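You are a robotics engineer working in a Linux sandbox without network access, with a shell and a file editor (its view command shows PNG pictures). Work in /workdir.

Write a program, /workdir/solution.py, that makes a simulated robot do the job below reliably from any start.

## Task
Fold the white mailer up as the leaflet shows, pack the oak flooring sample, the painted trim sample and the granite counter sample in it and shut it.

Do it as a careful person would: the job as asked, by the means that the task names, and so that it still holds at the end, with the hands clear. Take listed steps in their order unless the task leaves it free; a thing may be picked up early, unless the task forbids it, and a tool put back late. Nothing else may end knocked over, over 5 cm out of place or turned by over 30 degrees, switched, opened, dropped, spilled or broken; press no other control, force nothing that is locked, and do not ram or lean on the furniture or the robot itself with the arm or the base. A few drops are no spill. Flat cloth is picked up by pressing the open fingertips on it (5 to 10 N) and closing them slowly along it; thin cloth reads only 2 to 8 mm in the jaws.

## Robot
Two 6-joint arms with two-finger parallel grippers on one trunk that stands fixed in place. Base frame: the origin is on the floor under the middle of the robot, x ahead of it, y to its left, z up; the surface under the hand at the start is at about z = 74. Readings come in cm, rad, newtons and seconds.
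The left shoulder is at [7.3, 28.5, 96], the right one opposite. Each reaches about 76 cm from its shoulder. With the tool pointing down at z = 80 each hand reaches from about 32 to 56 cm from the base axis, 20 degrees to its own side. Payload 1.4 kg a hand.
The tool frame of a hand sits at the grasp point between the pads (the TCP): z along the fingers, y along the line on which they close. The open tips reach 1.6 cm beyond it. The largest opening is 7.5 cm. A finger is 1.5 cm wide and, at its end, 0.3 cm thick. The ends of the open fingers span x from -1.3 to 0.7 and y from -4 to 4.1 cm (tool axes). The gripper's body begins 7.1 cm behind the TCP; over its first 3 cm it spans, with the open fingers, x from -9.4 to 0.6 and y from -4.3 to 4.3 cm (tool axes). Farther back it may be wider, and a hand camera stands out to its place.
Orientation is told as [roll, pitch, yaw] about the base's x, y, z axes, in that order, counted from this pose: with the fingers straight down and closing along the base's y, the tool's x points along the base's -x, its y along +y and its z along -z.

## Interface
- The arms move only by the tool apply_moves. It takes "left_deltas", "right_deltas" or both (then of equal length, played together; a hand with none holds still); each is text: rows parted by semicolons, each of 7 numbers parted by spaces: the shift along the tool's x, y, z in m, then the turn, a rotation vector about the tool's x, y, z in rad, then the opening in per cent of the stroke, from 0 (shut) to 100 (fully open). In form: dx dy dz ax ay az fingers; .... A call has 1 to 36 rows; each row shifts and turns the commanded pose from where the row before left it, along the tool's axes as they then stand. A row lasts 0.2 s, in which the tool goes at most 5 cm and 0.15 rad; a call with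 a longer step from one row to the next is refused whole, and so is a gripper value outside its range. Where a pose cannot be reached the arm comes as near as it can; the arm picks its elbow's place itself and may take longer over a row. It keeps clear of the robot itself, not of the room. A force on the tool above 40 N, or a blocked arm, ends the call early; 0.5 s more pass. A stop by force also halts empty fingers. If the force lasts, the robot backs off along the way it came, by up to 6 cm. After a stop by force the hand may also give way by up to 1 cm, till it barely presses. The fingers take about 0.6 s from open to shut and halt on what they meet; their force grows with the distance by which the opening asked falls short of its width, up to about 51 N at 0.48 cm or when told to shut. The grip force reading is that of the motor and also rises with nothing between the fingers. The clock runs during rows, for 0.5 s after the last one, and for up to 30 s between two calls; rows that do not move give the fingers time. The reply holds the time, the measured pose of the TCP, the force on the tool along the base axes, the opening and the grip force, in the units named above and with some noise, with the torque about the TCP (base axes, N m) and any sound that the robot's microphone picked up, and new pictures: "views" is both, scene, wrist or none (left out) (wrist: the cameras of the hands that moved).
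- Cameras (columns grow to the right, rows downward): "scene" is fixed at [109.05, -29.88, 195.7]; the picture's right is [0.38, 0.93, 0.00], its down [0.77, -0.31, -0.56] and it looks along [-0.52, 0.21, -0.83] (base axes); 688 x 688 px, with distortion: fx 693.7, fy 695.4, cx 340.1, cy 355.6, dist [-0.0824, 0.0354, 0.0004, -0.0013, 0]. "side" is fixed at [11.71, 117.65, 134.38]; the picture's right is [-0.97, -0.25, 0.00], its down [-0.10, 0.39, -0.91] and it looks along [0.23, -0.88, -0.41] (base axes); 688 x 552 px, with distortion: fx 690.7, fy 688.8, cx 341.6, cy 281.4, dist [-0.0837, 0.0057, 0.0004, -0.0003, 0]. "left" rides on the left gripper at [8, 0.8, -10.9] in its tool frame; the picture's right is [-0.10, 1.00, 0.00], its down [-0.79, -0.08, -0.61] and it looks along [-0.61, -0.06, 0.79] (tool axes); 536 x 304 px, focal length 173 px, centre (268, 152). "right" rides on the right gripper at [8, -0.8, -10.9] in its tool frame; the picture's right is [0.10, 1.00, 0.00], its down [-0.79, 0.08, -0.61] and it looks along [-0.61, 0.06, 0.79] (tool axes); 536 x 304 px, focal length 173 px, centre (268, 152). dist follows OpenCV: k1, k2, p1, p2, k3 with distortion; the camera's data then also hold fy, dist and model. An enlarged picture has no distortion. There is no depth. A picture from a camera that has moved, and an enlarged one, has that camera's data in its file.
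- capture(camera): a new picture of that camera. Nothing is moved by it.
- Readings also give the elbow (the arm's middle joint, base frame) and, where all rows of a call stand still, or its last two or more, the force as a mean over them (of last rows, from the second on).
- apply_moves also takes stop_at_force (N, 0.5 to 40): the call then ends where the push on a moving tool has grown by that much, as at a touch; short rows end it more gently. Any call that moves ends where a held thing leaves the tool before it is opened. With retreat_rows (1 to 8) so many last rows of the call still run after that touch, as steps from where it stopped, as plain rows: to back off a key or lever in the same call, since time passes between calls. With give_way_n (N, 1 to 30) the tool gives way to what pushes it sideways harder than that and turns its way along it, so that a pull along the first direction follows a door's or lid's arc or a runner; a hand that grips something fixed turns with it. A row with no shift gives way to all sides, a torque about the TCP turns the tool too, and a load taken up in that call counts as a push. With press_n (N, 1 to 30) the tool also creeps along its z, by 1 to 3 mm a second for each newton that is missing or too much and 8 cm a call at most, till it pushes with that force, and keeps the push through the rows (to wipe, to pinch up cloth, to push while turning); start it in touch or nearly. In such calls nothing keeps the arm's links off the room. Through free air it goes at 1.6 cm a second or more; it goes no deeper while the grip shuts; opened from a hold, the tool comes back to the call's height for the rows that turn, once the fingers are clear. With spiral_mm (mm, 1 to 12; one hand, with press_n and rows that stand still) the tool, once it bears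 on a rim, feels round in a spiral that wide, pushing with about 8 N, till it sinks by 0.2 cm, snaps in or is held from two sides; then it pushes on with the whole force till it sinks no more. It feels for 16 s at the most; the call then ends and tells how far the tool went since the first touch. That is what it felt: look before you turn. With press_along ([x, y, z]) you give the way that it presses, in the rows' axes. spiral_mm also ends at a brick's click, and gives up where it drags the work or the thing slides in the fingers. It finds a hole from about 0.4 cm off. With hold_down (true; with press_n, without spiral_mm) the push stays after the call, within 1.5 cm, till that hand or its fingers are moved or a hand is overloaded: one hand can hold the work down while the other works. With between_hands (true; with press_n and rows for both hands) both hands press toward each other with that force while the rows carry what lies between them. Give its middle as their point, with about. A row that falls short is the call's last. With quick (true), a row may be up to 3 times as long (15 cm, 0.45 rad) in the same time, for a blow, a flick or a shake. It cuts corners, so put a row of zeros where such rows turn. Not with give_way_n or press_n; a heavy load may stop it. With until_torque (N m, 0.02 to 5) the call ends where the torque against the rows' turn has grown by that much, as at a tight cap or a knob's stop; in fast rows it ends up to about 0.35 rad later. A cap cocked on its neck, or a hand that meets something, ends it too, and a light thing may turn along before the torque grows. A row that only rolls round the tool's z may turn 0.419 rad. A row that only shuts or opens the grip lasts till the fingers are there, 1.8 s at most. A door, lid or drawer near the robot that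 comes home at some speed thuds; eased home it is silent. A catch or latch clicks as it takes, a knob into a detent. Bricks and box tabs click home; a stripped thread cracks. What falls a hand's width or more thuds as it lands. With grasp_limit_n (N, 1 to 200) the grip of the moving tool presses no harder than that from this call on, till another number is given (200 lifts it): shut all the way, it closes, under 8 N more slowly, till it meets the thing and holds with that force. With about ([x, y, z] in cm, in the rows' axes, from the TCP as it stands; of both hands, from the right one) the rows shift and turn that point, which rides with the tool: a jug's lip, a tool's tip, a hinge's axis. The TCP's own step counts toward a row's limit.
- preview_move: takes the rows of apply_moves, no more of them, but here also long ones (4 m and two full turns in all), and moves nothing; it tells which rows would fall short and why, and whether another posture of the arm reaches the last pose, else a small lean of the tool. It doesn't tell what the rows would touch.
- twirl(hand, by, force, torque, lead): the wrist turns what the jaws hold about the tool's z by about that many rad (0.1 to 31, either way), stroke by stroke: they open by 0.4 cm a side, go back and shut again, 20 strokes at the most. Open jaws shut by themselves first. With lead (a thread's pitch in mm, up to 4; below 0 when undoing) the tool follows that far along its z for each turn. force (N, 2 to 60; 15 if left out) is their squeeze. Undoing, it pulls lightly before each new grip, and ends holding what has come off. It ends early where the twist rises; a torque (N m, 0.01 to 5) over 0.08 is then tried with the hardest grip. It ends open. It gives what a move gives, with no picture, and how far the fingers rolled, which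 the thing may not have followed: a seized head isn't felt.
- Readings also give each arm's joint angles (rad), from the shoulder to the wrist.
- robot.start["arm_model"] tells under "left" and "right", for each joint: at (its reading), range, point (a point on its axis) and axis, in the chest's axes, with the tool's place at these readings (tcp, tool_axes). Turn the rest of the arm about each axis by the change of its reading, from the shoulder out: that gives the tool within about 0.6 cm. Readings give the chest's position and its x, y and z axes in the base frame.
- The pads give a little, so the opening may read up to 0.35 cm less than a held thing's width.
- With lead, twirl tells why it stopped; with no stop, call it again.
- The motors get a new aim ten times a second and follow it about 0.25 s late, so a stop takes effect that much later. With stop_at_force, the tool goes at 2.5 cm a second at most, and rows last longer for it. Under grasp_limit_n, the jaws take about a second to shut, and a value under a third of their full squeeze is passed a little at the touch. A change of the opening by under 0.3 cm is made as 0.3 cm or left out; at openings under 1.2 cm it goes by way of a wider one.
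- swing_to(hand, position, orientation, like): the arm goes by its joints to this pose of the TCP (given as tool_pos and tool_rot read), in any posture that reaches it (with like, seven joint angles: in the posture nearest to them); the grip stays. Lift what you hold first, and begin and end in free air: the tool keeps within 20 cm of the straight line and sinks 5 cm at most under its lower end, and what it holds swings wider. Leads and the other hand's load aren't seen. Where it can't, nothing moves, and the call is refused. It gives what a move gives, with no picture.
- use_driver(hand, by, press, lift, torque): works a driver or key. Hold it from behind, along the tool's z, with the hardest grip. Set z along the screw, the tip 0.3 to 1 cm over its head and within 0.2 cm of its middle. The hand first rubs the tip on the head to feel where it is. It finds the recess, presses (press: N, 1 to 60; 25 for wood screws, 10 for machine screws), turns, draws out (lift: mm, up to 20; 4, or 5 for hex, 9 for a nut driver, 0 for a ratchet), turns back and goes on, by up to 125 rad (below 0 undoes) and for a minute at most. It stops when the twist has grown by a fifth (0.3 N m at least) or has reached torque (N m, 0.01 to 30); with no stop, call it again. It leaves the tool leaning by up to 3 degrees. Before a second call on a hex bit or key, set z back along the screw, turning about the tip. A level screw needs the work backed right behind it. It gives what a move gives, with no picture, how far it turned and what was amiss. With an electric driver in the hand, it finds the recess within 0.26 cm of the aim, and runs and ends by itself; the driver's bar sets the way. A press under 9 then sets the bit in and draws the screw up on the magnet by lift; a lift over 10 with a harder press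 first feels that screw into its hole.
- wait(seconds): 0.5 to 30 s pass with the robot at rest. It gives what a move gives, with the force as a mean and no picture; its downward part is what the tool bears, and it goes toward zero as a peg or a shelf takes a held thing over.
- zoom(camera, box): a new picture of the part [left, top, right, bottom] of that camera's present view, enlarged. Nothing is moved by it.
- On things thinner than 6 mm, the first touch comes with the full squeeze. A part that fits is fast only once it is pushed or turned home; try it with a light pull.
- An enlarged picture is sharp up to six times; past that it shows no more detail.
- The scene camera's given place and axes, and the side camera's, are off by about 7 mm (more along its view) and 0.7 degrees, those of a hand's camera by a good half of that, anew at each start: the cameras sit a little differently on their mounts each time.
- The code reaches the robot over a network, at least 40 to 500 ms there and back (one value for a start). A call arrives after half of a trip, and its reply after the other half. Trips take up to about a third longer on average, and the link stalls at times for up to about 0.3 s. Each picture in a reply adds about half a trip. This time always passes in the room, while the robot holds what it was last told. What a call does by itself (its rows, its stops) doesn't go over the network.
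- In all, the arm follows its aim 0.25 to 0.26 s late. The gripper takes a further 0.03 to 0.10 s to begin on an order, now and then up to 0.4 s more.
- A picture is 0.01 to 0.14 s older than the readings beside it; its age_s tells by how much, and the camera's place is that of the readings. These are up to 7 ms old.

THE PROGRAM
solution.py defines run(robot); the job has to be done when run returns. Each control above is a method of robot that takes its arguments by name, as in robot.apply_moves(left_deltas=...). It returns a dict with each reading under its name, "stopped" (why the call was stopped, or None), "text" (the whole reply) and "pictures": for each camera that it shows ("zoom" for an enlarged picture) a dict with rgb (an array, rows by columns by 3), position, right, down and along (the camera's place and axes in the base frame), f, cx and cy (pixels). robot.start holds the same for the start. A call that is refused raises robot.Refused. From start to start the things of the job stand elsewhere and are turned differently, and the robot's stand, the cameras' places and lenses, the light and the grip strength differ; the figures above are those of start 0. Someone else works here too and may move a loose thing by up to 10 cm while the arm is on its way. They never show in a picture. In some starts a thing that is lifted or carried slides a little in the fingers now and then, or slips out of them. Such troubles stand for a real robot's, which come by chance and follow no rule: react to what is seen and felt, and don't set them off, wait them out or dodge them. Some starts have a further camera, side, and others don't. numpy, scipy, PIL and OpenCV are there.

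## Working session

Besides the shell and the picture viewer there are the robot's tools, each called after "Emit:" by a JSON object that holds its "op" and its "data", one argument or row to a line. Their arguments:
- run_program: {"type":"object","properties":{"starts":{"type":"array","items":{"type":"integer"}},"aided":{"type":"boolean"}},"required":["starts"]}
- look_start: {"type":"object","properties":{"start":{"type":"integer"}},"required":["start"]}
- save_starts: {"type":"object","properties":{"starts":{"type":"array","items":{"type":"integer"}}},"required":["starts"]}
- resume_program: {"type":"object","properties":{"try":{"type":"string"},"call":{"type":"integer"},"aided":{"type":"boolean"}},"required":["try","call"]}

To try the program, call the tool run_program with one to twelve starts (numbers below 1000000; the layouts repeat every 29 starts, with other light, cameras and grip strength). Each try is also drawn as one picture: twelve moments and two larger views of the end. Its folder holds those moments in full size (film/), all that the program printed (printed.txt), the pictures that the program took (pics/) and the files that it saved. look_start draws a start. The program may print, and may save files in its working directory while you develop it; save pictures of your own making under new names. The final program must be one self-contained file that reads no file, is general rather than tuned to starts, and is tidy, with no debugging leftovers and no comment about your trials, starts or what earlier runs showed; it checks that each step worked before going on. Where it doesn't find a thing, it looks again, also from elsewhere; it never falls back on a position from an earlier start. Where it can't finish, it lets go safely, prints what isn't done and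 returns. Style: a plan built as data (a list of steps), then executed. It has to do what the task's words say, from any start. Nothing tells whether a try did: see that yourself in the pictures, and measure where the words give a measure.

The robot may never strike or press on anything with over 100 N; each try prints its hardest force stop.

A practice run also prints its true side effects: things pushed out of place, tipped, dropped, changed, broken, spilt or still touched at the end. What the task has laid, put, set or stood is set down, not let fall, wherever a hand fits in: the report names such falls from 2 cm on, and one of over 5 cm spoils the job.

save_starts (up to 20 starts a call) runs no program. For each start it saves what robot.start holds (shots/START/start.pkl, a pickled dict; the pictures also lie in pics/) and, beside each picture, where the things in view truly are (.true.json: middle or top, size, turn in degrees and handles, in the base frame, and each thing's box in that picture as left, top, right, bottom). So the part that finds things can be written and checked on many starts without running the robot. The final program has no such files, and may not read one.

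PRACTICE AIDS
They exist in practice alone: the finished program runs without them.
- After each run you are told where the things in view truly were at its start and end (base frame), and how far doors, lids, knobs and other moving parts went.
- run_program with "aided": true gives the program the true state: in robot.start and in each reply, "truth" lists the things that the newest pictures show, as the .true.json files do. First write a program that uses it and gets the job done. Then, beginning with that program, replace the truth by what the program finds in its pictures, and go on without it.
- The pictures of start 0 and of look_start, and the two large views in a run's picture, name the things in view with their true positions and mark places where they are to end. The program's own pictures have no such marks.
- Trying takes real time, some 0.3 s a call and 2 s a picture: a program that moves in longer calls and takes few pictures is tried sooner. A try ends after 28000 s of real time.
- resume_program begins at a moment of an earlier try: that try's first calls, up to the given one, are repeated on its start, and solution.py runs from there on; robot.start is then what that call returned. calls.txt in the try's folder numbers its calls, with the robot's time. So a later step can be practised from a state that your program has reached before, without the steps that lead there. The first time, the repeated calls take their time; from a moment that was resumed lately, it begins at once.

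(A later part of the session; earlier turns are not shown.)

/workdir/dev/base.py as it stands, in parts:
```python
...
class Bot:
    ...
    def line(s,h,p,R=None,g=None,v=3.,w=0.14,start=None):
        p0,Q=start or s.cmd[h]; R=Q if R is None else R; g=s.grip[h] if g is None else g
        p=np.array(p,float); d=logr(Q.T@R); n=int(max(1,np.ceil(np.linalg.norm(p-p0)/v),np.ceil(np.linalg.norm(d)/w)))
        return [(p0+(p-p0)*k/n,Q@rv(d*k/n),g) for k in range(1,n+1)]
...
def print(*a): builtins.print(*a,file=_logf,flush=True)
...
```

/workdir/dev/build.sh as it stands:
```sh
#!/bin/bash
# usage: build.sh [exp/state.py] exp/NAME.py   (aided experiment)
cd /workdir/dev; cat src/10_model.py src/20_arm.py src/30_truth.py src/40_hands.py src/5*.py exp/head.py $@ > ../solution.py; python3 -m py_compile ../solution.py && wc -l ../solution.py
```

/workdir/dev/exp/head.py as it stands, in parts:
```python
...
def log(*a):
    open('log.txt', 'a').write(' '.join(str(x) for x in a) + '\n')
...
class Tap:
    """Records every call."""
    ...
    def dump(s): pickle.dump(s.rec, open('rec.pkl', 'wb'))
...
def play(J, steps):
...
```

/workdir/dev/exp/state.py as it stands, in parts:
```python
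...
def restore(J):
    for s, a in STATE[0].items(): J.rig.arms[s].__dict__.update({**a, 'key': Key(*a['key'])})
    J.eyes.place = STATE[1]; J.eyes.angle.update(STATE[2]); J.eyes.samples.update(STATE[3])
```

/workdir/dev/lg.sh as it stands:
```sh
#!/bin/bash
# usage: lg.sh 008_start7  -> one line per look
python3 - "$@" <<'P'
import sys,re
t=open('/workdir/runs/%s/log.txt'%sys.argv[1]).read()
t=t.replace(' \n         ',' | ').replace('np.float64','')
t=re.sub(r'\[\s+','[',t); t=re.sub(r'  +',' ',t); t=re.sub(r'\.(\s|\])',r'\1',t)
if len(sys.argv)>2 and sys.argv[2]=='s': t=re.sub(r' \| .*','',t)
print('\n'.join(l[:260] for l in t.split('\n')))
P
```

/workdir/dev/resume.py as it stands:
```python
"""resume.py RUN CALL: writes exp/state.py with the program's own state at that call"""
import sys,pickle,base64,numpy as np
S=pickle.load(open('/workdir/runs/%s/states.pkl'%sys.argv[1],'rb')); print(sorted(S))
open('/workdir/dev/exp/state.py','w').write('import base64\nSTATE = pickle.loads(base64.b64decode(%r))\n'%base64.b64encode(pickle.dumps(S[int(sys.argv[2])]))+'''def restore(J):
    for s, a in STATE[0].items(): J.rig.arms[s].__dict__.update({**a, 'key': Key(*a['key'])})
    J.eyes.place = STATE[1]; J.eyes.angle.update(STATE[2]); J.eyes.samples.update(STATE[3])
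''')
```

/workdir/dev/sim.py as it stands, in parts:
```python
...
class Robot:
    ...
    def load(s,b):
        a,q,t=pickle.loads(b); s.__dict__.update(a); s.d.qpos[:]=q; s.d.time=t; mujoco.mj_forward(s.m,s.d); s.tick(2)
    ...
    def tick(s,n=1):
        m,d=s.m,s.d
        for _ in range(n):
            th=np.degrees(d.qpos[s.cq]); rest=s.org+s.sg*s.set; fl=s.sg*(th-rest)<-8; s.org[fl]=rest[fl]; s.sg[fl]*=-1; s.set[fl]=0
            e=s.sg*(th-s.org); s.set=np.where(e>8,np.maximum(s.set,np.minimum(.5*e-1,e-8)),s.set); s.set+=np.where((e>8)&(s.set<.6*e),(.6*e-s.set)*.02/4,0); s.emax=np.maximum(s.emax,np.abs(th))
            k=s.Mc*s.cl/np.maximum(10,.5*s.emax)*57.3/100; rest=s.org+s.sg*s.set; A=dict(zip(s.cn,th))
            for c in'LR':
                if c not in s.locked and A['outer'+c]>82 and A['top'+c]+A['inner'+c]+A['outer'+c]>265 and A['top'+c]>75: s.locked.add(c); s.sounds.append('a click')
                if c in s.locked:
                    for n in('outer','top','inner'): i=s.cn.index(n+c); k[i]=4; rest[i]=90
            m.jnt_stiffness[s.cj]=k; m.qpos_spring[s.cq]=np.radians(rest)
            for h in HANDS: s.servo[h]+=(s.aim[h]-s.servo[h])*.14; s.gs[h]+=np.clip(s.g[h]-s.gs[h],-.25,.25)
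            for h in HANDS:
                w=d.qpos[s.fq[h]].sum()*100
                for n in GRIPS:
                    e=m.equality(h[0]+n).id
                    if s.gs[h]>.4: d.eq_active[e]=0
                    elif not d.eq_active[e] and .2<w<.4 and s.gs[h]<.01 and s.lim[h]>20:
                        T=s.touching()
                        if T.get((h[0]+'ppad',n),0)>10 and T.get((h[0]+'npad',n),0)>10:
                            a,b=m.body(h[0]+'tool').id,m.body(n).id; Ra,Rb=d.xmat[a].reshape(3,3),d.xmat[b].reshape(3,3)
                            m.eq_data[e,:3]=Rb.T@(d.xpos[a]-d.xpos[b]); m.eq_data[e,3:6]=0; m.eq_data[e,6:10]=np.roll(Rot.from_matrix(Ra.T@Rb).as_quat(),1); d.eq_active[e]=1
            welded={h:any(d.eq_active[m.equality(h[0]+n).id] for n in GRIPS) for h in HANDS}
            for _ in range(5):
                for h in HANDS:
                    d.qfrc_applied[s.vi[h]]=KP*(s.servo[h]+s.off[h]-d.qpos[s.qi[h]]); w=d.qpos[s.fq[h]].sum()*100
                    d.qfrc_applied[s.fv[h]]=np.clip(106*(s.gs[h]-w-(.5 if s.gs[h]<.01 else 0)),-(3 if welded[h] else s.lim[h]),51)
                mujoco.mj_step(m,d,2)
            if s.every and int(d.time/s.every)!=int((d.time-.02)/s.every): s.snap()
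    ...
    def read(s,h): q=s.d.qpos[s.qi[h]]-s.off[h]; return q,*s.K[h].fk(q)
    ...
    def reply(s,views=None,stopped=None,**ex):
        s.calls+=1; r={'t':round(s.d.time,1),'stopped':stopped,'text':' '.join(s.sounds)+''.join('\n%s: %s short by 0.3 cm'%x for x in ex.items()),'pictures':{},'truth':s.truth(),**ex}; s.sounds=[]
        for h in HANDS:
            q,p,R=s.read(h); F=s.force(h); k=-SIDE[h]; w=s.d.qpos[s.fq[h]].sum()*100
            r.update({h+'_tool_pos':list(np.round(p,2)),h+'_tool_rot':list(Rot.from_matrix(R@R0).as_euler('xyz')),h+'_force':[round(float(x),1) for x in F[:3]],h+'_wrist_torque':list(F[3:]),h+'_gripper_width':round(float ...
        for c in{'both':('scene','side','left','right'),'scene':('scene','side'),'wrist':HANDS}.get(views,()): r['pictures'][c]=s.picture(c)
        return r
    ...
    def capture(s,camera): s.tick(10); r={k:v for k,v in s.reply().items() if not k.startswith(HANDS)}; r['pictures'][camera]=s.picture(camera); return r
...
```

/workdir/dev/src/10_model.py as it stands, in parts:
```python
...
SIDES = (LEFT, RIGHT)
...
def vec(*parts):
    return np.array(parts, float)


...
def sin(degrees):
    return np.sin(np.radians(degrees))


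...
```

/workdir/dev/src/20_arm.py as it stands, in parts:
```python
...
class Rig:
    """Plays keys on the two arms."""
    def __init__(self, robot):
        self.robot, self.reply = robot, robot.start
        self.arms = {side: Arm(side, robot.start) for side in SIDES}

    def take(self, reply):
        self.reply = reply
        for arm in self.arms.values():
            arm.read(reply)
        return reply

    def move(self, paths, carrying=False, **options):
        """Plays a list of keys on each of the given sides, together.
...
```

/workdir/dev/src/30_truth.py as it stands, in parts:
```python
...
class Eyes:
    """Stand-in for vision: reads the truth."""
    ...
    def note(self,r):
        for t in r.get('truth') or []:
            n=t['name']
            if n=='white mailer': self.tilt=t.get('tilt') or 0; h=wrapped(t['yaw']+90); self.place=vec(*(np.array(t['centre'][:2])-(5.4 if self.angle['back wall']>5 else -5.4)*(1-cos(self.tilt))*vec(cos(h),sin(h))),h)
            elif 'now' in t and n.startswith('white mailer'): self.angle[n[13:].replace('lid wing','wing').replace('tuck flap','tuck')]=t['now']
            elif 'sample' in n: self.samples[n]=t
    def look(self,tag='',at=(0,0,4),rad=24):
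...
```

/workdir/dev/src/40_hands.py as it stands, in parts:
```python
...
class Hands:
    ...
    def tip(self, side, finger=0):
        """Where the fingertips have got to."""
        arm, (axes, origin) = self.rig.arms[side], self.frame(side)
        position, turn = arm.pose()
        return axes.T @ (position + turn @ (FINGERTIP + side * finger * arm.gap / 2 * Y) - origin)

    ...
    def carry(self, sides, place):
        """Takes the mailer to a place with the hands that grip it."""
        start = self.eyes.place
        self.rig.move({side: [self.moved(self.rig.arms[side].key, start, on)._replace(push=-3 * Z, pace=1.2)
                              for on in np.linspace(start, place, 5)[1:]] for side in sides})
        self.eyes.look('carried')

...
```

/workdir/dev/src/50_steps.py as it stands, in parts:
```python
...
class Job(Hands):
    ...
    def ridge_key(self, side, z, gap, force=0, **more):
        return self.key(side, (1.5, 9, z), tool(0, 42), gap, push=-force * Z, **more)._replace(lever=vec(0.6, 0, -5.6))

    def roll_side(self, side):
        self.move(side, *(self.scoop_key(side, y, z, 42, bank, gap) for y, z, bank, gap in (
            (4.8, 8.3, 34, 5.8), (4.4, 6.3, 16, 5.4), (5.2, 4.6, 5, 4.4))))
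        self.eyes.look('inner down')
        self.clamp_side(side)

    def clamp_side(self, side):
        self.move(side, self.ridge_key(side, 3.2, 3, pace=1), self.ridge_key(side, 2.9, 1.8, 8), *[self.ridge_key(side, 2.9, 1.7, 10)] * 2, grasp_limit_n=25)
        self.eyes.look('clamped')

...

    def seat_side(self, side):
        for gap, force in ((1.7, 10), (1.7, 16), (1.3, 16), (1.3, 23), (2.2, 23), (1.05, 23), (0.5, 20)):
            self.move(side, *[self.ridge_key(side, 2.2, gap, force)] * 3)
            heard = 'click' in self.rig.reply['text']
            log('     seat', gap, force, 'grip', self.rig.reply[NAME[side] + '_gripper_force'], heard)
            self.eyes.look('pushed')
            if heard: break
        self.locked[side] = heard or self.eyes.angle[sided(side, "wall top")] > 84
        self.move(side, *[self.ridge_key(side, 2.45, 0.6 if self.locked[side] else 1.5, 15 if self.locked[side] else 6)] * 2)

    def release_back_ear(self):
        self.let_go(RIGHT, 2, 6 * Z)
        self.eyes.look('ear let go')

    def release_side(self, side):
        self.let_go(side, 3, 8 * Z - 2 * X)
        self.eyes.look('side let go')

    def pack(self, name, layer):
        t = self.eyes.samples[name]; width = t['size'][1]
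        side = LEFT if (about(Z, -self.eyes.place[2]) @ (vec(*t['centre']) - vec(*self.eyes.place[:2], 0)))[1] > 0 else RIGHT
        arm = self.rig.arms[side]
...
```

Emit:
{"op": "resume_program", "data": {
  "try": "023_start25",
  "call": 53,
  "aided": true
}}

```text
start 25: the program ran to its end; ended at 216 s after 102 calls; force stops 0; side effects: sample box right back ear is still touched; sample box left inner is still touched; sample box left roll is still touched; picture: runs/030_start25/film.png
truly, at the start (base frame, cm): white mailer middle [39.4, 3.9, 74.1], turned -99.0 degrees; oak flooring sample middle [41.2, 39.4, 74.8], turned 143.0 degrees; white mailer inside top [39.8, 3.9, 74.3], turned -99.0 degrees; painted trim sample middle [52.7, -32.2, 74.8], turned 8.0 degrees; granite counter sample middle [55.7, -18.2, 74.8], turned 105.0 degrees; white mailer left front ear middle [32.4, 16.5, 74.1], turned to -0.0 degrees (shut 90.0, open 0.0); white mailer front wall middle [30.6, 5.2, 74.1], turned to 0.0 degrees (shut 90.0, open 0.0); white mailer left outer wall middle [41.3, 16.7, 74.1], turned to -0.0 degrees (shut 90.0, open 0.0); white mailer left wall top middle [41.9, 20.5, 74.1], turned to 0.0 degrees (shut 90.0, open 0.0); white mailer left inner wall middle [42.5, 24.3, 74.1], turned to 0.0 degrees (shut 90.0, open 0.0); white mailer right front ear middle [29.0, -6.0, 74.1], turned to -0.0 degrees (shut 90.0, open 0.0); white mailer left back ear middle [49.8, 13.9, 74.1], turned to 0.0 degrees (shut 90.0, open 0.0); white mailer back wall middle [48.3, 2.6, 74.1], turned to -0.0 degrees (shut 90.0, open 0.0); white mailer right outer wall middle [37.5, -8.8, 74.1], turned to -0.0 degrees (shut 90.0, open 0.0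); white mailer right wall top middle [36.9, -12.7, 74.1], turned to 0.0 degrees (shut 90.0, open 0.0); white mailer right back ear middle [46.4, -8.7, 74.1], turned to 0.0 degrees (shut 90.0, open 0.0)
truly, at the end (base frame, cm): white mailer middle [37.4, 1.2, 74.2], turned -91.0 degrees; oak flooring sample middle [41.2, 39.4, 74.8], turned 143.0 degrees; white mailer inside top [37.8, 1.2, 74.3], turned -91.0 degrees; painted trim sample middle [52.7, -32.2, 74.8], turned 8.0 degrees; granite counter sample middle [55.7, -18.2, 74.8], turned 105.0 degrees; white mailer left outer wall middle [37.5, 10.6, 77.7], turned to 89.8 degrees (shut 90.0, open 0.0); white mailer left inner wall middle [37.5, 9.7, 78.0], turned to 109.4 degrees (shut 90.0, open 0.0); white mailer right back ear middle [40.2, -7.8, 77.5], turned to 88.8 degrees (shut 90.0, open 0.0); white mailer left back ear middle [40.4, 10.2, 77.5], turned to 89.5 degrees (shut 90.0, open 0.0); white mailer left front ear middle [34.5, 10.3, 77.5], turned to 89.5 degrees (shut 90.0, open 0.0); white mailer left wall top middle [37.5, 10.3, 81.4], turned to 66.7 degrees (shut 90.0, open 0.0); white mailer right front ear middle [34.3, -8.0, 77.5], turned to 82.6 degrees (shut 90.0, open 0.0); white mailer right outer wall middle [37.2, -11.7, 74.1], turned to -0.0 degrees (shut 90.0, open 0.0); white mailer right lid wing middle [42.5, -9.7, 86.4], turned to 0.0 degrees (shut 90.0, open 0.0); white mailer right wall top middle [37.2, -15.6, 74.2], turned to 9.2 degrees (shut 90.0, open 0.0); white mailer back wall middle [42.7, 1.2, 77.7], turned to 90.6 degrees (shut 90.0, open 0.0)
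truly, parts that move: white mailer left front ear turns from 90 (shut) to 0 (open) degrees: -0 at the start, -70.2 to 91.8 on the way, 89.5 at the end; white mailer front wall turns from 90 (shut) to 0 (open) degrees: 0 at the start, 0 to 158.9 on the way, 90.3 at the end; white mailer left outer wall turns from 90 (shut) to 0 (open) degrees: -0 at the start, -0 to 90.4 on the way, 89.8 at the end; white mailer left wall top turns from 90 (shut) to 0 (open) degrees: 0 at the start, 0 to 70.1 on the way, 66.7 at the end; white mailer left inner wall turns from 90 (shut) to 0 (open) degrees: 0 at the start, 0 to 126.9 on the way, 109.4 at the end; white mailer right front ear turns from 90 (shut) to 0 (open) degrees: -0 at the start, -70.2 to 90.1 on the way, 82.6 at the end; white mailer left back ear turns from 90 (shut) to 0 (open) degrees: 0 at the start, 0 to 91.8 on the way, 89.5 at the end; white mailer back wall turns from 90 (shut) to 0 (open) degrees: -0 at the start, -0.4 to 90.7 on the way, 90.6 at the end
```

```bash
cd /workdir/dev; ./lg.sh 030_start25 | cut -c1-210
```

```text
== fold_front_wall [1] call 0
0 front over t106 [39.3 2.4 -4 ] tilt 0 fw=136 lfe=-3 lbe=90 lwt=11 liw=40 rfe=-3 rbe=90 rwt=9 riw=37 | l tip [0.1 4.8 4 ] gap 3.25 F [-4 0 5] r tip [3.9 -4.2 -0.1] gap 0.00 F [-0 -0 23]
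 force 14 0.64
 force 16 0.81
 force 18 0.95
 force 20 1.08
 force 22 1.41
1 front over t116 [39.3 2.4 -4 ] tilt 0 fw=159 lfe=-70 rfe=-70 | l tip [1 5 2.1] gap 3.22 F [-2 -1 12] r tip [3.9 -4.2 -0.1] gap 0.00 F [1 -1 22]
2 front folded t120 [39.3 2.4 -4 ] tilt 0 fw=93 lfe=-37 rfe=-37 | l tip [-5.1 5.2 5.8] gap 5.05 F [5 -2 -2] r tip [3.8 -4.2 -0.1] gap 0.00 F [0 -2 22]
== hold_front_wall [1] call 17
3 wall held t123 [39.3 2.4 -4 ] tilt 0 fw=90 | l tip [-5.2 5.3 5.7] gap 0.28 F [1 -0 8] r tip [3.8 -4.2 -0.1] gap 0.00 F [0 -0 22]
== fold_front_ear [-1] call 21
4 front ear t135 [39.4 2.5 -3 ] tilt 0 rfe=90 | l tip [-5.3 5.3 5.7] gap 0.25 F [1 0 7] r tip [-2.8 -12 10.7] gap 0.00 F [1 2 -2]
== hold_front_wall [-1] call 26
5 wall held t141 [39.4 2.4 -3 ] tilt 0 | l tip [-5.3 5.4 5.7] gap 0.25 F [1 -1 6] r tip [-5.4 -5.6 4.8] gap 0.28 F [-2 -1 10]
== release_front_wall [1] call 31
6 released t144 [39.4 2.4 -4 ] tilt 0 | l tip [-5 8.3 12.4] gap 2.94 F [3 -1 -1] r tip [-5.2 -5.7 4.8] gap 0.28 F [-1 -2 10]
== fold_front_ear [1] call 35
7 front ear t152 [39.6 2.3 -5 ] tilt 0 lfe=92 | l tip [-2.4 12 10.7] gap 0.00 F [0 -0 -1] r tip [-5.3 -5.6 4.8] gap 0.28 F [-0 -1 9]
== raise_back_wall [] call 40
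8 over ear t157 [39.6 2.3 -5 ] tilt 0 | l tip [9.5 8.5 7.6] gap 4.00 F [-8 4 0] r tip [-5.3 -5.6 4.8] gap 0.28 F [0 -1 10]
9 back half t162 [39.5 2.4 -5 ] tilt 0 bw=47 | l tip [6.8 9 4.4] gap 0.22 F [5 -3 0] r tip [-5.2 -5.7 4.8] gap 0.28 F [0 -2 9]
10 released t165 [39.5 2.4 -4 ] tilt 0 rfe=83 row=-2 | l tip [6.9 8.9 4.4] gap 0.22 F [2 -0 3] r tip [-5.1 -8.5 10.9] gap 2.98 F [-1 1 -1]
11 over ear t170 [39.5 2.4 -4 ] tilt 1 | l tip [6.9 8.8 4.4] gap 0.22 F [2 0 3] r tip [6.4 -9.1 9.8] gap 3.88 F [-1 0 -1]
12 both t173 [39.4 2.3 -5 ] tilt 0 | l tip [6.8 9 4.4] gap 0.22 F [3 -1 4] r tip [6.7 -9 4.3] gap 0.22 F [1 -0 -0]
13 carried t174 [37.7 1.6 0 ] tilt 0 row=-0 | l tip [6.9 9 4.5] gap 0.22 F [4 -1 0] r tip [6.6 -8.8 4.1] gap 0.22 F [2 -1 1]
14 left off t179 [37.7 1.6 0 ] tilt 0 | l tip [1.2 24.3 12.2] gap 0.00 F [-4 -4 -0] r tip [6.6 -8.9 4.1] gap 0.22 F [-0 1 1]
15 back held t182 [37.6 1.6 -1 ] tilt 2 bw=90 row=2 | l tip [0.9 24.3 12.2] gap 0.00 F [-1 -2 1] r tip [3.5 -9 3.7] gap 0.22 F [3 2 4]
== raise_side [1] call 69
16 outer half t192 [37.4 1.3 0 ] tilt 1 low=22 | l tip [2.1 18.4 1.8] gap 0.00 F [-2 -1 2] r tip [3.5 -8.8 3.6] gap 0.22 F [2 1 5]
17 outer up t196 [37.5 1.3 0 ] tilt 1 low=82 lwt=16 liw=52 | l tip [1.7 8.3 8 ] gap 6.48 F [-0 1 -2] r tip [3.4 -8.9 3.7] gap 0.22 F [3 1 4]
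== roll_side [1] call 78
18 inner down t199 [37.5 1.2 -1 ] tilt 0 low=90 lwt=27 liw=93 | l tip [1.9 7.3 5.8] gap 4.43 F [-1 2 2] r tip [3.5 -8.8 3.6] gap 0.22 F [2 1 4]
 call 83 stopped in row 7 (left hand): the held thing left the tool; the commanded pose is now the measured one
19 clamped t203 [37.5 1.2 -1 ] tilt 0 lwt=44 liw=126 row=-0 | l tip [1.8 8.9 2.6] gap 1.64 F [1 -3 2] r tip [3.7 -8.9 3.7] gap 0.22 F [1 1 -0]
== seat_side [1] call 87
 seat 1.7 10 grip 1.6 False
20 pushed t204 [37.4 1.2 -1 ] tilt 0 lwt=47 liw=124 | l tip [1.7 8.9 2.2] gap 1.61 F [-0 -0 10] r tip [3.8 -8.9 3.7] gap 0.22 F [0 -0 -0]
 seat 1.7 16 grip 0.2 False
21 pushed t206 [37.4 1.2 -1 ] tilt 0 lfe=90 lwt=50 liw=121 | l tip [1.6 8.8 2.1] gap 1.58 F [-0 -0 16] r tip [3.8 -8.9 3.7] gap 0.22 F [1 1 1]
 seat 1.3 16 grip 0.6 False
22 pushed t207 [37.4 1.2 -1 ] tilt 0 lwt=57 liw=119 | l tip [1.6 9 2 ] gap 1.30 F [-0 -1 15] r tip [3.8 -8.9 3.7] gap 0.22 F [0 1 -0]
 seat 1.3 23 grip 0.0 False
23 pushed t209 [37.4 1.2 -1 ] tilt 0 lwt=70 liw=107 | l tip [1.2 9.3 1.7] gap 1.27 F [-0 -2 23] r tip [3.8 -8.9 3.7] gap 0.22 F [0 0 1]
 seat 2.2 23 grip 0.0 False
24 pushed t211 [37.4 1.2 -1 ] tilt 0 | l tip [1.3 8.9 1.8] gap 2.14 F [1 -1 20] r tip [3.8 -8.9 3.7] gap 0.22 F [-1 -1 0]
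 seat 1.05 23 grip 10.8 False
25 pushed t212 [37.4 1.2 -1 ] tilt 0 lfe=92 lbe=92 | l tip [1.2 9.3 1.7] gap 1.24 F [0 2 23] r tip [3.8 -8.9 3.7] gap 0.22 F [1 1 0]
 seat 0.5 20 grip 24.2 False
26 pushed t214 [37.4 1.2 -1 ] tilt 0 liw=110 | l tip [1.5 9.2 1.9] gap 0.99 F [1 -1 20] r tip [3.8 -8.9 3.7] gap 0.22 F [0 0 -0]
left not locked
```

```bash
cd /workdir/dev; python3 - <<'P'
import pickle,numpy as np
for run,a in (('030_start25',80),('027_start25',12),('028_start25',0)):
    r=pickle.load(open('/workdir/runs/%s/rec.pkl'%run,'rb')); print(run)
    for i,(n,kw,rep,p) in enumerate(r):
        if i<a: continue
        T={t['name'][13:]:t for t in rep.get('truth') or []}
        if n=='apply_moves': print(i,'gap %.2f grip %.1f'%(rep['left_gripper_width'],rep['left_gripper_force']),rep['left_force'],end=' ')
        if 'left wall top' in T and n=='zoom' and 'left inner wall' in T: print([T[k]['now'] for k in('left outer wall','left wall top','left inner wall') if k in T],[T[k]['centre'] for k in ('left outer wall','left wall top','left inner wall','') if k in T])
r=pickle.load(open('/workdir/runs/030_start25/rec.pkl','rb'))
print([x[2]['text'] for x in r if x[0]=='apply_moves'][-3][:1500])
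print([t for t in r[-1][2]['truth'] if 'inner' in t['name'] or 'top' in t['name'] or 'outer' in t['name']])
P
```

```text
030_start25
[90.3, 27.2, 92.7] [[37.7, 10.5, 77.9], [37.7, 10.3, 81.7], [37.6, 7.1, 80.2], [37.5, 1.2, 74.2]]
83 gap 1.64 grip 3.5 [0.3, 0.5, 0.1] 84 gap 1.64 grip 2.5 [1.3, -3.2, 2.1] [90.4, 44.3, 126.1] [[37.6, 10.5, 77.7], [37.6, 10.2, 81.5], [37.6, 9.4, 78.3], [37.5, 1.2, 74.1]]
88 gap 1.61 grip 1.6 [-0.5, -0.5, 10.2] [90.3, 47.1, 124.5] [[37.6, 10.5, 77.7], [37.6, 10.2, 81.5], [37.5, 9.5, 78.2], [37.4, 1.2, 74.1]]
90 gap 1.58 grip 0.2 [-0.1, -0.3, 15.9] [90.2, 50.5, 121.4] [[37.6, 10.5, 77.7], [37.6, 10.2, 81.5], [37.5, 9.5, 78.2], [37.4, 1.2, 74.2]]
92 gap 1.30 grip 0.6 [-0.1, -1.0, 14.6] [90.2, 56.8, 118.7] [[37.6, 10.5, 77.7], [37.6, 10.2, 81.4], [37.6, 9.7, 78.1], [37.4, 1.2, 74.1]]
94 gap 1.27 grip 0.0 [-0.2, -2.3, 22.7] [89.7, 69.6, 106.8] [[37.6, 10.6, 77.7], [37.6, 10.2, 81.4], [37.6, 9.7, 78.0], [37.4, 1.2, 74.2]]
96 gap 2.14 grip 0.0 [0.8, -1.0, 20.5] [89.7, 70.1, 106.3] [[37.6, 10.6, 77.7], [37.6, 10.2, 81.4], [37.6, 9.7, 78.0], [37.4, 1.2, 74.2]]
98 gap 1.24 grip 10.8 [0.1, 1.5, 22.6] [90.4, 68.9, 107.5] [[37.6, 10.5, 77.7], [37.6, 10.2, 81.4], [37.6, 9.7, 78.0], [37.4, 1.2, 74.1]]
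100 gap 0.99 grip 24.2 [0.9, -1.4, 19.7] [90.3, 68.8, 110.0] [[37.6, 10.5, 77.7], [37.6, 10.2, 81.4], [37.6, 9.8, 78.0], [37.4, 1.2, 74.2]]
102 gap 1.58 grip 0.0 [1.8, -1.5, 1.6] 027_start25
[90.3, 27.2, 93.0] [[38.1, 10.6, 77.7], [38.1, 10.4, 81.6], [38.0, 7.3, 80.1], [37.8, 1.3, 74.2]]
15 gap 1.64 grip 2.6 [-0.2, 0.1, 0.3] 16 gap 1.61 grip 1.8 [0.2, -0.3, 3.2] [90.4, 49.6, 123.0] [[37.2, 10.8, 77.8], [37.2, 10.5, 81.5], [37.2, 9.8, 78.3], [37.3, 1.5, 74.2]]
20 gap 1.58 grip 0.2 [0.6, 0.6, 17.1] [89.9, 66.0, 109.2] [[37.1, 10.8, 77.7], [37.1, 10.5, 81.4], [37.1, 9.9, 78.1], [37.2, 1.5, 74.2]]
22 gap 1.30 grip 2.5 [2.1, 1.1, 17.0] [90.2, 67.6, 112.1] [[37.1, 10.8, 77.7], [37.1, 10.5, 81.4], [37.1, 10.2, 78.0], [37.2, 1.5, 74.2]]
24 gap 1.30 grip 1.7 [0.2, 0.1, 23.1] [90.0, 71.1, 108.5] [[37.1, 10.8, 77.7], [37.1, 10.5, 81.4], [37.1, 10.1, 78.0], [37.2, 1.5, 74.2]]
26 gap 1.30 grip 1.7 [-0.4, -0.2, 23.3] [90.1, 72.8, 106.8] [[37.1, 10.8, 77.7], [37.1, 10.5, 81.4], [37.1, 10.1, 78.0], [37.2, 1.5, 74.2]]
028_start25
1 gap 1.61 grip 0.9 [1.6, -1.6, 4.2] [90.2, 52.8, 119.7] [[37.1, 11.0, 77.8], [37.1, 10.7, 81.5], [37.1, 10.0, 78.2], [37.4, 1.6, 74.3]]
4 gap 1.58 grip 0.8 [0.8, -0.6, 4.0] 5 gap 1.61 grip 1.3 [0.8, -1.3, 4.9] [90.2, 53.0, 119.8] [[37.1, 11.3, 77.7], [37.2, 11.1, 81.5], [37.2, 10.3, 78.2], [37.9, 1.9, 74.4]]
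7 gap 1.58 grip 0.4 [1.3, 0.4, 9.4] [90.2, 53.2, 119.4] [[37.0, 11.8, 77.7], [37.1, 11.5, 81.5], [37.2, 10.8, 78.2], [38.7, 2.6, 74.3]]
9 gap 1.58 grip 1.0 [0.2, 1.2, 15.0] [90.3, 57.0, 118.2] [[37.0, 11.9, 77.7], [37.1, 11.6, 81.4], [37.2, 11.0, 78.1], [38.9, 2.8, 74.1]]
11 gap 1.33 grip 2.8 [0.9, 1.5, 14.5] [90.3, 59.4, 118.8] [[37.0, 12.0, 77.7], [37.0, 11.7, 81.4], [37.1, 11.3, 78.1], [39.1, 2.9, 74.2]]
13 gap 1.33 grip 1.0 [-0.4, 1.5, 23.6] [90.2, 62.9, 115.9] [[36.9, 12.0, 77.7], [37.0, 11.7, 81.4], [37.1, 11.3, 78.1], [39.2, 2.9, 74.1]]
15 gap 2.23 grip 0.4 [-1.8, 0.8, 22.0] [89.9, 63.4, 105.9] [[36.9, 12.0, 77.7], [37.0, 11.7, 81.4], [37.2, 10.8, 78.1], [39.2, 3.0, 74.2]]
17 gap 1.12 grip 3.4 [-0.4, -0.3, 23.7] [90.1, 66.1, 113.8] [[36.9, 12.0, 77.7], [37.0, 11.7, 81.4], [37.1, 11.4, 78.0], [39.4, 3.1, 74.1]]
19 gap 0.87 grip 35.3 [-0.9, 1.5, 20.8] [90.0, 66.8, 113.2] [[36.8, 12.2, 77.7], [36.9, 11.9, 81.4], [37.0, 11.6, 78.0], [39.6, 3.3, 74.2]]
21 gap 1.46 grip 0.0 [0.0, 0.1, 2.1] 22 gap 1.46 grip 0.6 [-0.6, 1.8, 2.7] [89.8, 62.6, 111.8] [[36.4, 12.7, 77.7], [36.5, 12.5, 81.4], [36.7, 11.8, 78.1], [39.7, 3.9, 74.3]]
24 gap 2.98 grip 1.1 [-1.4, 2.3, -2.2] [89.3, 51.3, 105.3] [[34.5, 12.3, 85.6], [35.0, 11.1, 89.1], [35.3, 10.4, 85.8], [37.6, 5.0, 79.5]]
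t: 212.2
left_tool_pos: [37.72, 10.44, 76.91]
left_tool_rot: [0.0, -0.739, -0.009]
left_force: [0.1, 1.5, 22.6]
left_mean force: [-0.5, 1.29, 23.67]
left_wrist_torque: [-0.65, 0.9, -0.61]
left_gripper_width: 1.24
left_gripper_force: 10.8
left_joint angles: [0.688, 0.447, 0.0, 2.391, -0.312, 2.007, 0.538]
left_elbow: [16.4, 21.5, 119.81]
right_tool_pos: [39.8, -7.81, 78.78]
right_tool_rot: [-0.047, -0.843, 0.074]
right_force: [0.6, 0.7, 0.0]
right_mean force: [0.61, -0.01, 0.46]
right_wrist_torque: [-0.11, 0.1, 0.0]
right_gripper_width: 0.22
right_gripper_force: 56.1
right_joint angles: [0.744, 0.468, 0.0, 2.311, -0.333, 2.094, 0.497]
right_elbow: [16.19, -20.6, 119.6]
left joints allow a turn about the tool's z of: [2.618, -1.571]
chest position: [-0.02, -0.01, 95.99]
chest axes: [[1.0, 0.0, 0.0003], [0.0, 1.0, 0.0], [-0.0003, 0.0, 1.0]]
[{'name': 'white mailer left outer wall', 'centre': [37.5, 10.6, 77.7], 'moves': 'turns', 'axis': [1.0, -0.01, 0.0], 'pivot': [37.5, 10.6, 74.2], 'now': 89.8, 'shut_open': [90.0, 0.0]}, {'name': 'white mailer left inner wall', 'centre': [37.5, 9.7, 78.0], 'handles': [[37.5, 9.5, 75.3]], 'moves': 'turns', 'axis': [1.0, -0.01, 0.0], 'pivot': [37.5, 10.0, 81.5], 'now': 109.4, 'shut_open': [90.0, 0.0]}, {'name': 'white mailer left wall top', 'centre': [37.5, 10.3, 81.4], 'moves': 'turns', 'axis': [1.0, -0.01, 0.0], 'pivot': [37.5, 10.6, 81.3], 'now': 66.7, 'shut_open': [90.0, 0.0]}, {'name': 'white mailer right outer wall', 'centre': [37.2, -11.7, 74.1], 'moves': 'turns', 'axis': [-1.0, 0.01, 0.0], 'pivot': [37.3, -8.1, 74.2], 'now': -0.0, 'shut_open': [90.0, 0.0]}, {'name': 'white mailer right wall top', 'centre': [37.2, -15.6, 74.2], 'moves': 'turns', 'axis': [-1.0, 0.01, 0.0], 'pivot': [37.2, -15.2, 74.1], 'now': 9.2, 'shut_open': [90.0,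 0.0]}]
```

```bash
cd /workdir/dev; cat > exp/e27.py <<'P'
def show(J, tag):
    r = J.rig.reply; z = J.rig.robot.capture(camera='left'); T = {t['name'][13:]: t for t in (r.get('truth') or []) + (z.get('truth') or [])}
    J.eyes.note(z); a = [T[k]['now'] if k in T else -1 for k in ('left outer wall', 'left wall top', 'left inner wall', 'left front ear', 'left back ear')]
    log(tag, 'gap %.2f grip %.1f' % (r['left_gripper_width'], r['left_gripper_force']), r.get('left_mean force'), np.round(J.tip(1), 2), a, 'sum %.1f' % sum(a[:3]), 'Y %.2f' % (9.33 - .68 * sin(a[1]) - 7.04 * sin(270 - sum(a[:3]))))
def run(robot):
    rig = Rig(Tap(robot)); J = Job(rig, Eyes(rig)); restore(J)
    try:
        J.carry(SIDES, vec(41, 1.2, -1))
        for gap, force, limit in ((2.4, 4, 25), (2.4, 12, 25), (2.4, 18, 25), (2.4, 24, 25), (2.4, 29, 25), (2.4, 33, 25), (0, 26, 3), (0, 26, 6), (0, 26, 10), (0, 26, 16), (0, 26, 30), (0, 26, 100), (1.3, 26, 25), (1.3, 33, 25), (0, 33, 6), (0, 20, 60), (2.2, 10, 25), (3, 0, 25), (5, 0, 25)):
            J.move(1, *[J.ridge_key(1, 2.2, gap, force)] * (7 if gap == 0 else 4), grasp_limit_n=limit)
            show(J, '%.1f %d %d' % (gap, force, limit))
    except Trouble as e: log('TROUBLE', e)
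    J.eyes.look('end'); rig.robot.dump()
P
python3 resume.py 030_start25 87; ./build.sh exp/state.py exp/e27.py;  RES=030_start25:87 N=200 python3 pre.py 26 | cut -c1-160 | tail -8
```

```text
[0, 17, 21, 26, 31, 35, 40, 69, 78, 87]
861 ../solution.py
1.3 33 25 gap 1.30 grip 0.0 None [2.03 9.16 2.48] [np.float64(89.58785114076488), np.float64(90.22553880843179), np.float64(90.00902889718007), np.float64(89.91
0.0 33 6 gap 0.98 grip 6.0 None [2.04 9.01 2.49] [np.float64(89.95673902552485), np.float64(90.34081740779598), np.float64(90.13072523576679), np.float64(89.637
0.0 20 60 gap 0.96 grip 35.0 None [2.02 9.01 2.48] [np.float64(89.90783164865884), np.float64(90.34693608942527), np.float64(90.15041315176651), np.float64(89.6
2.2 10 25 gap 2.20 grip 0.0 None [2.04 9.09 2.49] [np.float64(89.86154148602813), np.float64(89.99305945940407), np.float64(89.99986068979672), np.float64(90.09
3.0 0 25 gap 3.00 grip 0.0 None [2.03 9.1  2.5 ] [np.float64(89.86365325881795), np.float64(90.00040480298146), np.float64(90.00003484052695), np.float64(90.100
5.0 0 25 gap 5.00 grip 0.0 None [2.03 9.1  2.5 ] [np.float64(89.87113655182398), np.float64(90.00055464170025), np.float64(90.00003042890842), np.float64(90.100
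1 end          t42 [40.   2.  -1.9] tilt 0 lwt=90 liw=90 
{}
```

Emit:
{"op": "resume_program", "data": {
  "try": "030_start25",
  "call": 140,
  "aided": true
}}

```text
start 25: the program ran to its end; ended at 243 s after 45 calls; force stops 0; side effects: sample box right back ear is still touched; picture: runs/031_start25/film.png
truly, at the start (base frame, cm): white mailer middle [39.4, 3.9, 74.1], turned -99.0 degrees; oak flooring sample middle [41.2, 39.4, 74.8], turned 143.0 degrees; white mailer inside top [39.8, 3.9, 74.3], turned -99.0 degrees; painted trim sample middle [52.7, -32.2, 74.8], turned 8.0 degrees; granite counter sample middle [55.7, -18.2, 74.8], turned 105.0 degrees; white mailer left front ear middle [32.4, 16.5, 74.1], turned to -0.0 degrees (shut 90.0, open 0.0); white mailer front wall middle [30.6, 5.2, 74.1], turned to 0.0 degrees (shut 90.0, open 0.0); white mailer left outer wall middle [41.3, 16.7, 74.1], turned to -0.0 degrees (shut 90.0, open 0.0); white mailer left wall top middle [41.9, 20.5, 74.1], turned to 0.0 degrees (shut 90.0, open 0.0); white mailer left inner wall middle [42.5, 24.3, 74.1], turned to 0.0 degrees (shut 90.0, open 0.0); white mailer right front ear middle [29.0, -6.0, 74.1], turned to -0.0 degrees (shut 90.0, open 0.0); white mailer left back ear middle [49.8, 13.9, 74.1], turned to 0.0 degrees (shut 90.0, open 0.0); white mailer back wall middle [48.3, 2.6, 74.1], turned to -0.0 degrees (shut 90.0, open 0.0); white mailer right outer wall middle [37.5, -8.8, 74.1], turned to -0.0 degrees (shut 90.0, open 0.0); white mailer right wall top middle [36.9, -12.7, 74.1], turned to 0.0 degrees (shut 90.0, open 0.0); white mailer right back ear middle [46.4, -8.7, 74.1], turned to 0.0 degrees (shut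 90.0, open 0.0)
truly, at the end (base frame, cm): white mailer middle [41.1, 1.6, 74.5], turned -90.0 degrees; oak flooring sample middle [41.2, 39.4, 74.8], turned 143.0 degrees; granite counter sample middle [55.7, -18.2, 74.8], turned 105.0 degrees; white mailer left outer wall middle [41.0, 10.9, 78.0], turned to 89.7 degrees (shut 90.0, open 0.0); white mailer right back ear middle [44.1, -7.5, 78.1], turned to 88.9 degrees (shut 90.0, open 0.0); white mailer left front ear middle [38.0, 10.6, 77.7], turned to 89.5 degrees (shut 90.0, open 0.0); white mailer left wall top middle [40.8, 10.6, 81.6], turned to 81.7 degrees (shut 90.0, open 0.0); white mailer right front ear middle [38.0, -7.7, 77.7], turned to 82.6 degrees (shut 90.0, open 0.0); white mailer right outer wall middle [41.1, -11.3, 74.4], turned to -0.6 degrees (shut 90.0, open 0.0); white mailer right lid wing middle [46.4, -9.3, 87.0], turned to 0.0 degrees (shut 90.0, open 0.0); white mailer right wall top middle [41.1, -15.2, 74.4], turned to 9.1 degrees (shut 90.0, open 0.0); white mailer back wall middle [46.5, 1.6, 78.2], turned to 87.8 degrees (shut 90.0, open 0.0); white mailer left lid wing middle [46.4, 12.4, 87.0], turned to 0.8 degrees (shut 90.0, open 0.0); white mailer front wall middle [35.6, 1.6, 77.8], turned to 90.2 degrees (shut 90.0, open 0.0); white mailer right inner wall middle [41.0, -18.0, 77.0], turned to 37.3 degrees (shut 90.0, open 0.0); white mailer lid middle [46.4, 1.6, 87.0], turned to 0.3 degrees (shut 90.0, open 0.0)
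truly, parts that move: white mailer left front ear turns from 90 (shut) to 0 (open) degrees: -0 at the start, -70.2 to 91.6 on the way, 89.5 at the end; white mailer front wall turns from 90 (shut) to 0 (open) degrees: 0 at the start, 0 to 158.9 on the way, 90.2 at the end; white mailer left outer wall turns from 90 (shut) to 0 (open) degrees: -0 at the start, -0 to 90.4 on the way, 89.7 at the end; white mailer left wall top turns from 90 (shut) to 0 (open) degrees: 0 at the start, 0 to 85.8 on the way, 81.7 at the end; white mailer left inner wall turns from 90 (shut) to 0 (open) degrees: 0 at the start, 0 to 126.9 on the way, 97.6 at the end; white mailer right front ear turns from 90 (shut) to 0 (open) degrees: -0 at the start, -70.2 to 90.1 on the way, 82.6 at the end; white mailer left back ear turns from 90 (shut) to 0 (open) degrees: 0 at the start, 0 to 90.2 on the way, 89.5 at the end; white mailer back wall turns from 90 (shut) to 0 (open) degrees: -0 at the start, -0.4 to 90.7 on the way, 87.8 at the end
```

```bash
cd /workdir/dev; ./lg.sh 031_start25 | cut -c1-210
```

```text
0 carried t205 [41 1.4 0 ] tilt 1 fw=90 bw=91 lfe=90 lbe=90 low=90 lwt=46 liw=125 rfe=83 rbe=89 row=-4 rwt=9 riw=37 | l tip [1.7 8.9 2.8] gap 1.61 F [-2 1 2] r tip [3.8 -9 4.3] gap 0.22 F [-1 0 -1]
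2.4 4 25 gap 2.42 grip 0.9 [-1.04, -0.49, 7.54] [1.51 8.89 2.23] [90.3, 43.3, 124.6, 90.0, 90.1] sum 258.2 Y 7.42
2.4 12 25 gap 2.42 grip 0.0 [-1.31, -0.41, 12.97] [1.46 8.87 2.14] [89.7, 52.2, 115.7, 89.8, 89.9] sum 257.6 Y 7.28
2.4 18 25 gap 2.39 grip 0.2 [-0.49, -1.36, 18.57] [1.45 8.7 1.79] [89.1, 84.7, 82.5, 89.4, 89.4] sum 256.3 Y 6.99
2.4 24 25 gap 2.39 grip 0.0 [-1.88, -0.66, 24.28] [1.2 8.95 1.51] [89.1, 85.3, 81.7, 89.4, 89.4] sum 256.1 Y 6.96
2.4 29 25 gap 2.39 grip 0.0 [0.29, -1.02, 27.33] [1.06 9.05 1.15] [89.1, 85.8, 81.0, 89.4, 89.4] sum 255.9 Y 6.94
2.4 33 25 gap 2.42 grip 0.0 [-1.42, 0.28, 31.8] [1.02 9.06 1.09] [89.1, 85.7, 81.0, 89.4, 89.4] sum 255.8 Y 6.92
0.0 26 3 gap 2.26 grip 5.4 [-1.98, 0.66, 24.27] [1.21 8.93 1.34] [89.5, 84.4, 82.3, 89.5, 89.5] sum 256.2 Y 6.97
0.0 26 6 gap 2.26 grip 5.6 [-2.18, 0.84, 24.58] [1.21 8.93 1.34] [89.4, 84.5, 82.3, 89.5, 89.5] sum 256.2 Y 6.97
0.0 26 10 gap 2.23 grip 9.6 [-2.06, 0.88, 24.96] [1.19 8.94 1.31] [89.5, 84.2, 82.6, 89.5, 89.5] sum 256.3 Y 6.99
0.0 26 16 gap 2.17 grip 14.6 [-2.37, 1.23, 25.19] [1.21 8.92 1.33] [89.5, 83.7, 83.3, 89.5, 89.5] sum 256.5 Y 7.01
0.0 26 30 gap 2.11 grip 27.4 [-2.52, 1.43, 26.15] [1.19 8.94 1.3 ] [89.5, 82.9, 84.4, 89.5, 89.5] sum 256.8 Y 7.05
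0.0 26 100 gap 2.01 grip 50.3 [-2.92, 2.71, 26.58] [1.19 9.04 1.34] [89.5, 81.2, 87.1, 89.5, 89.5] sum 257.8 Y 7.17
1.3 26 25 gap 1.98 grip 22.0 [-2.36, 2.44, 25.78] [1.18 8.97 1.25] [89.4, 80.6, 88.1, 89.5, 89.5] sum 258.1 Y 7.21
1.3 33 25 gap 1.98 grip 21.3 [-2.51, 2.62, 33.28] [0.99 9.05 1.09] [89.7, 79.5, 89.3, 89.5, 89.5] sum 258.5 Y 7.26
0.0 33 6 gap 2.01 grip 7.1 [-1.29, 1.21, 33.04] [1.01 9.09 1.1 ] [89.3, 80.3, 88.7, 89.5, 89.5] sum 258.3 Y 7.23
0.0 20 60 gap 0.87 grip 55.9 [-1.7, 2.71, 21.01] [1.5 9.18 1.83] [89.8, 74.7, 105.5, 89.5, 89.5] sum 270.0 Y 8.67
 call 36 heard: click, click
2.2 10 25 gap 2.14 grip 0.1 [-0.88, 0.13, 8.3] [1.79 8.69 1.94] [89.7, 82.0, 97.6, 89.5, 89.5] sum 269.3 Y 8.57
3.0 0 25 gap 3.04 grip 0.1 [-0.24, -0.27, -1.51] [1.48 9.28 2.07] [89.7, 81.7, 97.6, 89.5, 89.5] sum 269.0 Y 8.53
5.0 0 25 gap 5.02 grip 0.0 [-1.54, 0.44, -0.26] [1.59 9.26 2.13] [89.7, 81.7, 97.6, 89.5, 89.5] sum 269.0 Y 8.53
1 end t242 [41.1 1.6 0 ] tilt 2 bw=88 lwt=82 liw=98 row=-1 | l tip [1.6 9.3 2.1] gap 5.02 F [-0 1 -1] r tip [3.8 -9 4.3] gap 0.22 F [-1 -1 -1]
```

```bash
cd /workdir/dev
python3 - <<'P'
import pickle
r=pickle.load(open('/workdir/runs/031_start25/rec.pkl','rb'))
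print([ (k,v) for k,v in r[36][2].items() if 'click' in str(v) and k!='text'])
p='src/20_arm.py'; t=open(p).read()
t=t.replace('''        self.robot, self.reply = robot, robot.start
''','''        self.robot, self.reply, self.clicks = robot, robot.start, 0
''').replace('''        self.reply = reply
''','''        self.reply = reply
        self.clicks += sum(line.count("click") for line in reply["text"].split("\\n") if line.startswith("heard"))
''')
open(p,'w').write(t)
p='src/50_steps.py'; t=open(p).read()
a=t.index("    def clamp_side(self, side):"); b=t.index("    def release_back_ear")
t=t[:a]+'''    def seat_side(self, side):
        """Presses the ridge level, squeezes the inner wall home and eases off, till the tabs drop into their slots."""
        def press(gap, force, rows=1):
            return [self.ridge_key(side, 2.2, gap, force, pace=1)] * rows

        before = self.rig.clicks
        self.move(side, self.ridge_key(side, 3.2, 3, pace=1), *press(2.4, 8), grasp_limit_n=60)
        for squeeze in (12, 17, 8, 20, 14):
            for tag, keys in (('level', press(2.4, 19, 5)), ('squeeze', press(2.4, squeeze) + press(0, squeeze, 6)), ('open', press(1.4, 20, 4)),
                              ('ease', [key for force in range(18, 4, -2) for key in press(2, force)])):
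                self.move(side, *keys)
                self.eyes.look(tag)
            if self.rig.clicks - before >= 2:
                break
        self.locked[side] = self.rig.clicks - before >= 2
        self.move(side, *press(2, 22, 4))
        self.eyes.look('home')
        self.move(side, *press(0, 12, 4), grasp_limit_n=25)
        self.eyes.look('clamped')

'''+t[b:]
t=t.replace('''        self.eyes.look('inner down')
        self.clamp_side(side)
''','''        self.eyes.look('inner down')
''')
open(p,'w').write(t)
t=open('sim.py').read(); print([l for l in t.split('\n') if 'sounds' in l and 'text' in l])
P
cat > exp/e28.py <<'P'
def run(robot):
    rig = Rig(Tap(robot)); J = Job(rig, Eyes(rig)); restore(J); A = J.eyes.angle
    if not play(J, [('roll_side', 1), ('seat_side', 1)]): return
    if not J.locked[1]: return log('left not locked')
    if not play(J, [('release_back_ear',), ('raise_side', -1), ('roll_side', -1), ('seat_side', -1), ('carry', SIDES, vec(38, 0, 0)), ('release_side', 1), ('release_side', -1)]): return
    if not J.locked[-1]: return log('right not locked')
    plan = [('pack', n, i) for i, n in enumerate(('oak flooring sample', 'painted trim sample', 'granite counter sample'))]
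    plan += [('fold_tuck',), ('fold_wing', 1), ('release_lid',), ('fold_wing', -1), ('release_wings',), ('shut_lid',)]
    play(J, plan)
P
sed -n 195,201p sim.py | cut -c1-330
```

```text
[('heard', 'click, click')]
["        s.calls+=1; r={'t':round(s.d.time,1),'stopped':stopped,'text':' '.join(s.sounds)+''.join('\\n%s: %s short by 0.3 cm'%x for x in ex.items()),'pictures':{},'truth':s.truth(),**ex}; s.sounds=[]"]
    def reply(s,views=None,stopped=None,**ex):
        s.calls+=1; r={'t':round(s.d.time,1),'stopped':stopped,'text':' '.join(s.sounds)+''.join('\n%s: %s short by 0.3 cm'%x for x in ex.items()),'pictures':{},'truth':s.truth(),**ex}; s.sounds=[]
        for h in HANDS:
            q,p,R=s.read(h); F=s.force(h); k=-SIDE[h]; w=s.d.qpos[s.fq[h]].sum()*100
            r.update({h+'_tool_pos':list(np.round(p,2)),h+'_tool_rot':list(Rot.from_matrix(R@R0).as_euler('xyz')),h+'_force':[round(float(x),1) for x in F[:3]],h+'_wrist_torque':list(F[3:]),h+'_gripper_width':round(float(w),2),h+'_gripper_force':float(abs(s.d.qfrc_applied[s.fv[h][0]])),h+'_joint angles':[k*q[0],q[1],0,q[2],q[3],
        for c in{'both':('scene','side','left','right'),'scene':('scene','side'),'wrist':HANDS}.get(views,()): r['pictures'][c]=s.picture(c)
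        return r
```

```bash
cd /workdir/dev; python3 - <<'P'
p='src/20_arm.py'; t=open(p).read()
t=t.replace('''sum(line.count("click") for line in reply["text"].split("\\n") if line.startswith("heard"))''','''(reply.get("heard") or "").count("click")''')
open(p,'w').write(t)
t=open('sim.py').read().replace("s.sounds.append('a click')","s.sounds.append('click, click')").replace("'stopped':stopped,'text'","'stopped':stopped,'heard':', '.join(s.sounds),'text'"); open('sim.py','w').write(t)
P
python3 resume.py 030_start25 78; ./build.sh exp/state.py exp/e28.py;  RES=030_start25:78 N=200 python3 pre.py 26 | cut -c1-120 | (head -40; tail -3)
```

```text
[0, 17, 21, 26, 31, 35, 40, 69, 78, 87]
853 ../solution.py
== roll_side [1] call 0
0 inner down   t3 [37.2  1.4 -2.5] tilt 0 fw=91 bw=89 lfe=92 lbe=90 low=90 lwt=59 liw=64 rfe=83 rbe=87 rwt=9 riw=20 
== seat_side [1] call 5
1 level        t7 [37.2  1.4 -3.1] tilt 0 lfe=89 lwt=79 liw=89 
   call 9 click, click
2 squeeze      t10 [37.2  1.3 -2.8] tilt 0 lwt=90 
3 open         t12 [37.1  1.3 -3. ] tilt 0  
4 ease         t14 [37.1  1.3 -3.2] tilt 0  
5 home         t16 [37.   1.3 -3.5] tilt 0  
6 clamped      t18 [37.   1.3 -3.4] tilt 0  
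== release_back_ear [] call 20
7 ear let go   t21 [37.1  1.3 -2.9] tilt 0 bw=85 rbe=90 
== raise_side [-1] call 22
8 outer half   t32 [37.2  1.4 -2.5] tilt 0 row=29 riw=8 
9 outer up     t37 [37.4  1.8 -1.8] tilt 0 rfe=90 row=90 rwt=16 riw=42 
== roll_side [-1] call 31
10 inner down   t40 [37.4  1.8 -1.6] tilt 0 rwt=19 riw=110 
== seat_side [-1] call 35
11 level        t44 [37.4  1.8 -1.4] tilt 0 rwt=48 riw=114 
12 squeeze      t46 [37.4  1.8 -1.2] tilt 0 rwt=59 riw=120 
   call 41 click, click
13 open         t48 [37.4  1.8 -1.2] tilt 0 rwt=90 riw=90 
14 ease         t51 [37.4  1.8 -1.2] tilt 0  
15 home         t53 [37.4  1.8 -1.2] tilt 0  
16 clamped      t55 [37.4  1.8 -1.1] tilt 0  
== carry [(1, -1), array([38.,  0.,  0.])] call 50
17 carried      t57 [37.9  0.2  0.2] tilt 0  
== release_side [1] call 52
18 side let go  t60 [37.9  0.2  0.6] tilt 0  
== release_side [-1] call 57
19 side let go  t62 [37.8  0.2  0.6] tilt 0  
== pack ['oak flooring sample', 0] call 62
20 gripped      t70 [37.8  0.2  0.6] tilt 0  
21 over box     t75 [37.8  0.2  0.6] tilt 0  
22 set down     t78 [37.9  0.1  0.7] tilt 0  
23 packed       t83 [37.8  0.2  0.8] tilt 0  
== pack ['painted trim sample', 1] call 78
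24 gripped      t90 [37.8  0.2  0.8] tilt 0  
25 over box     t96 [37.8  0.2  0.8] tilt 0  
26 set down     t100 [37.8  0.2  0.8] tilt 0  
```

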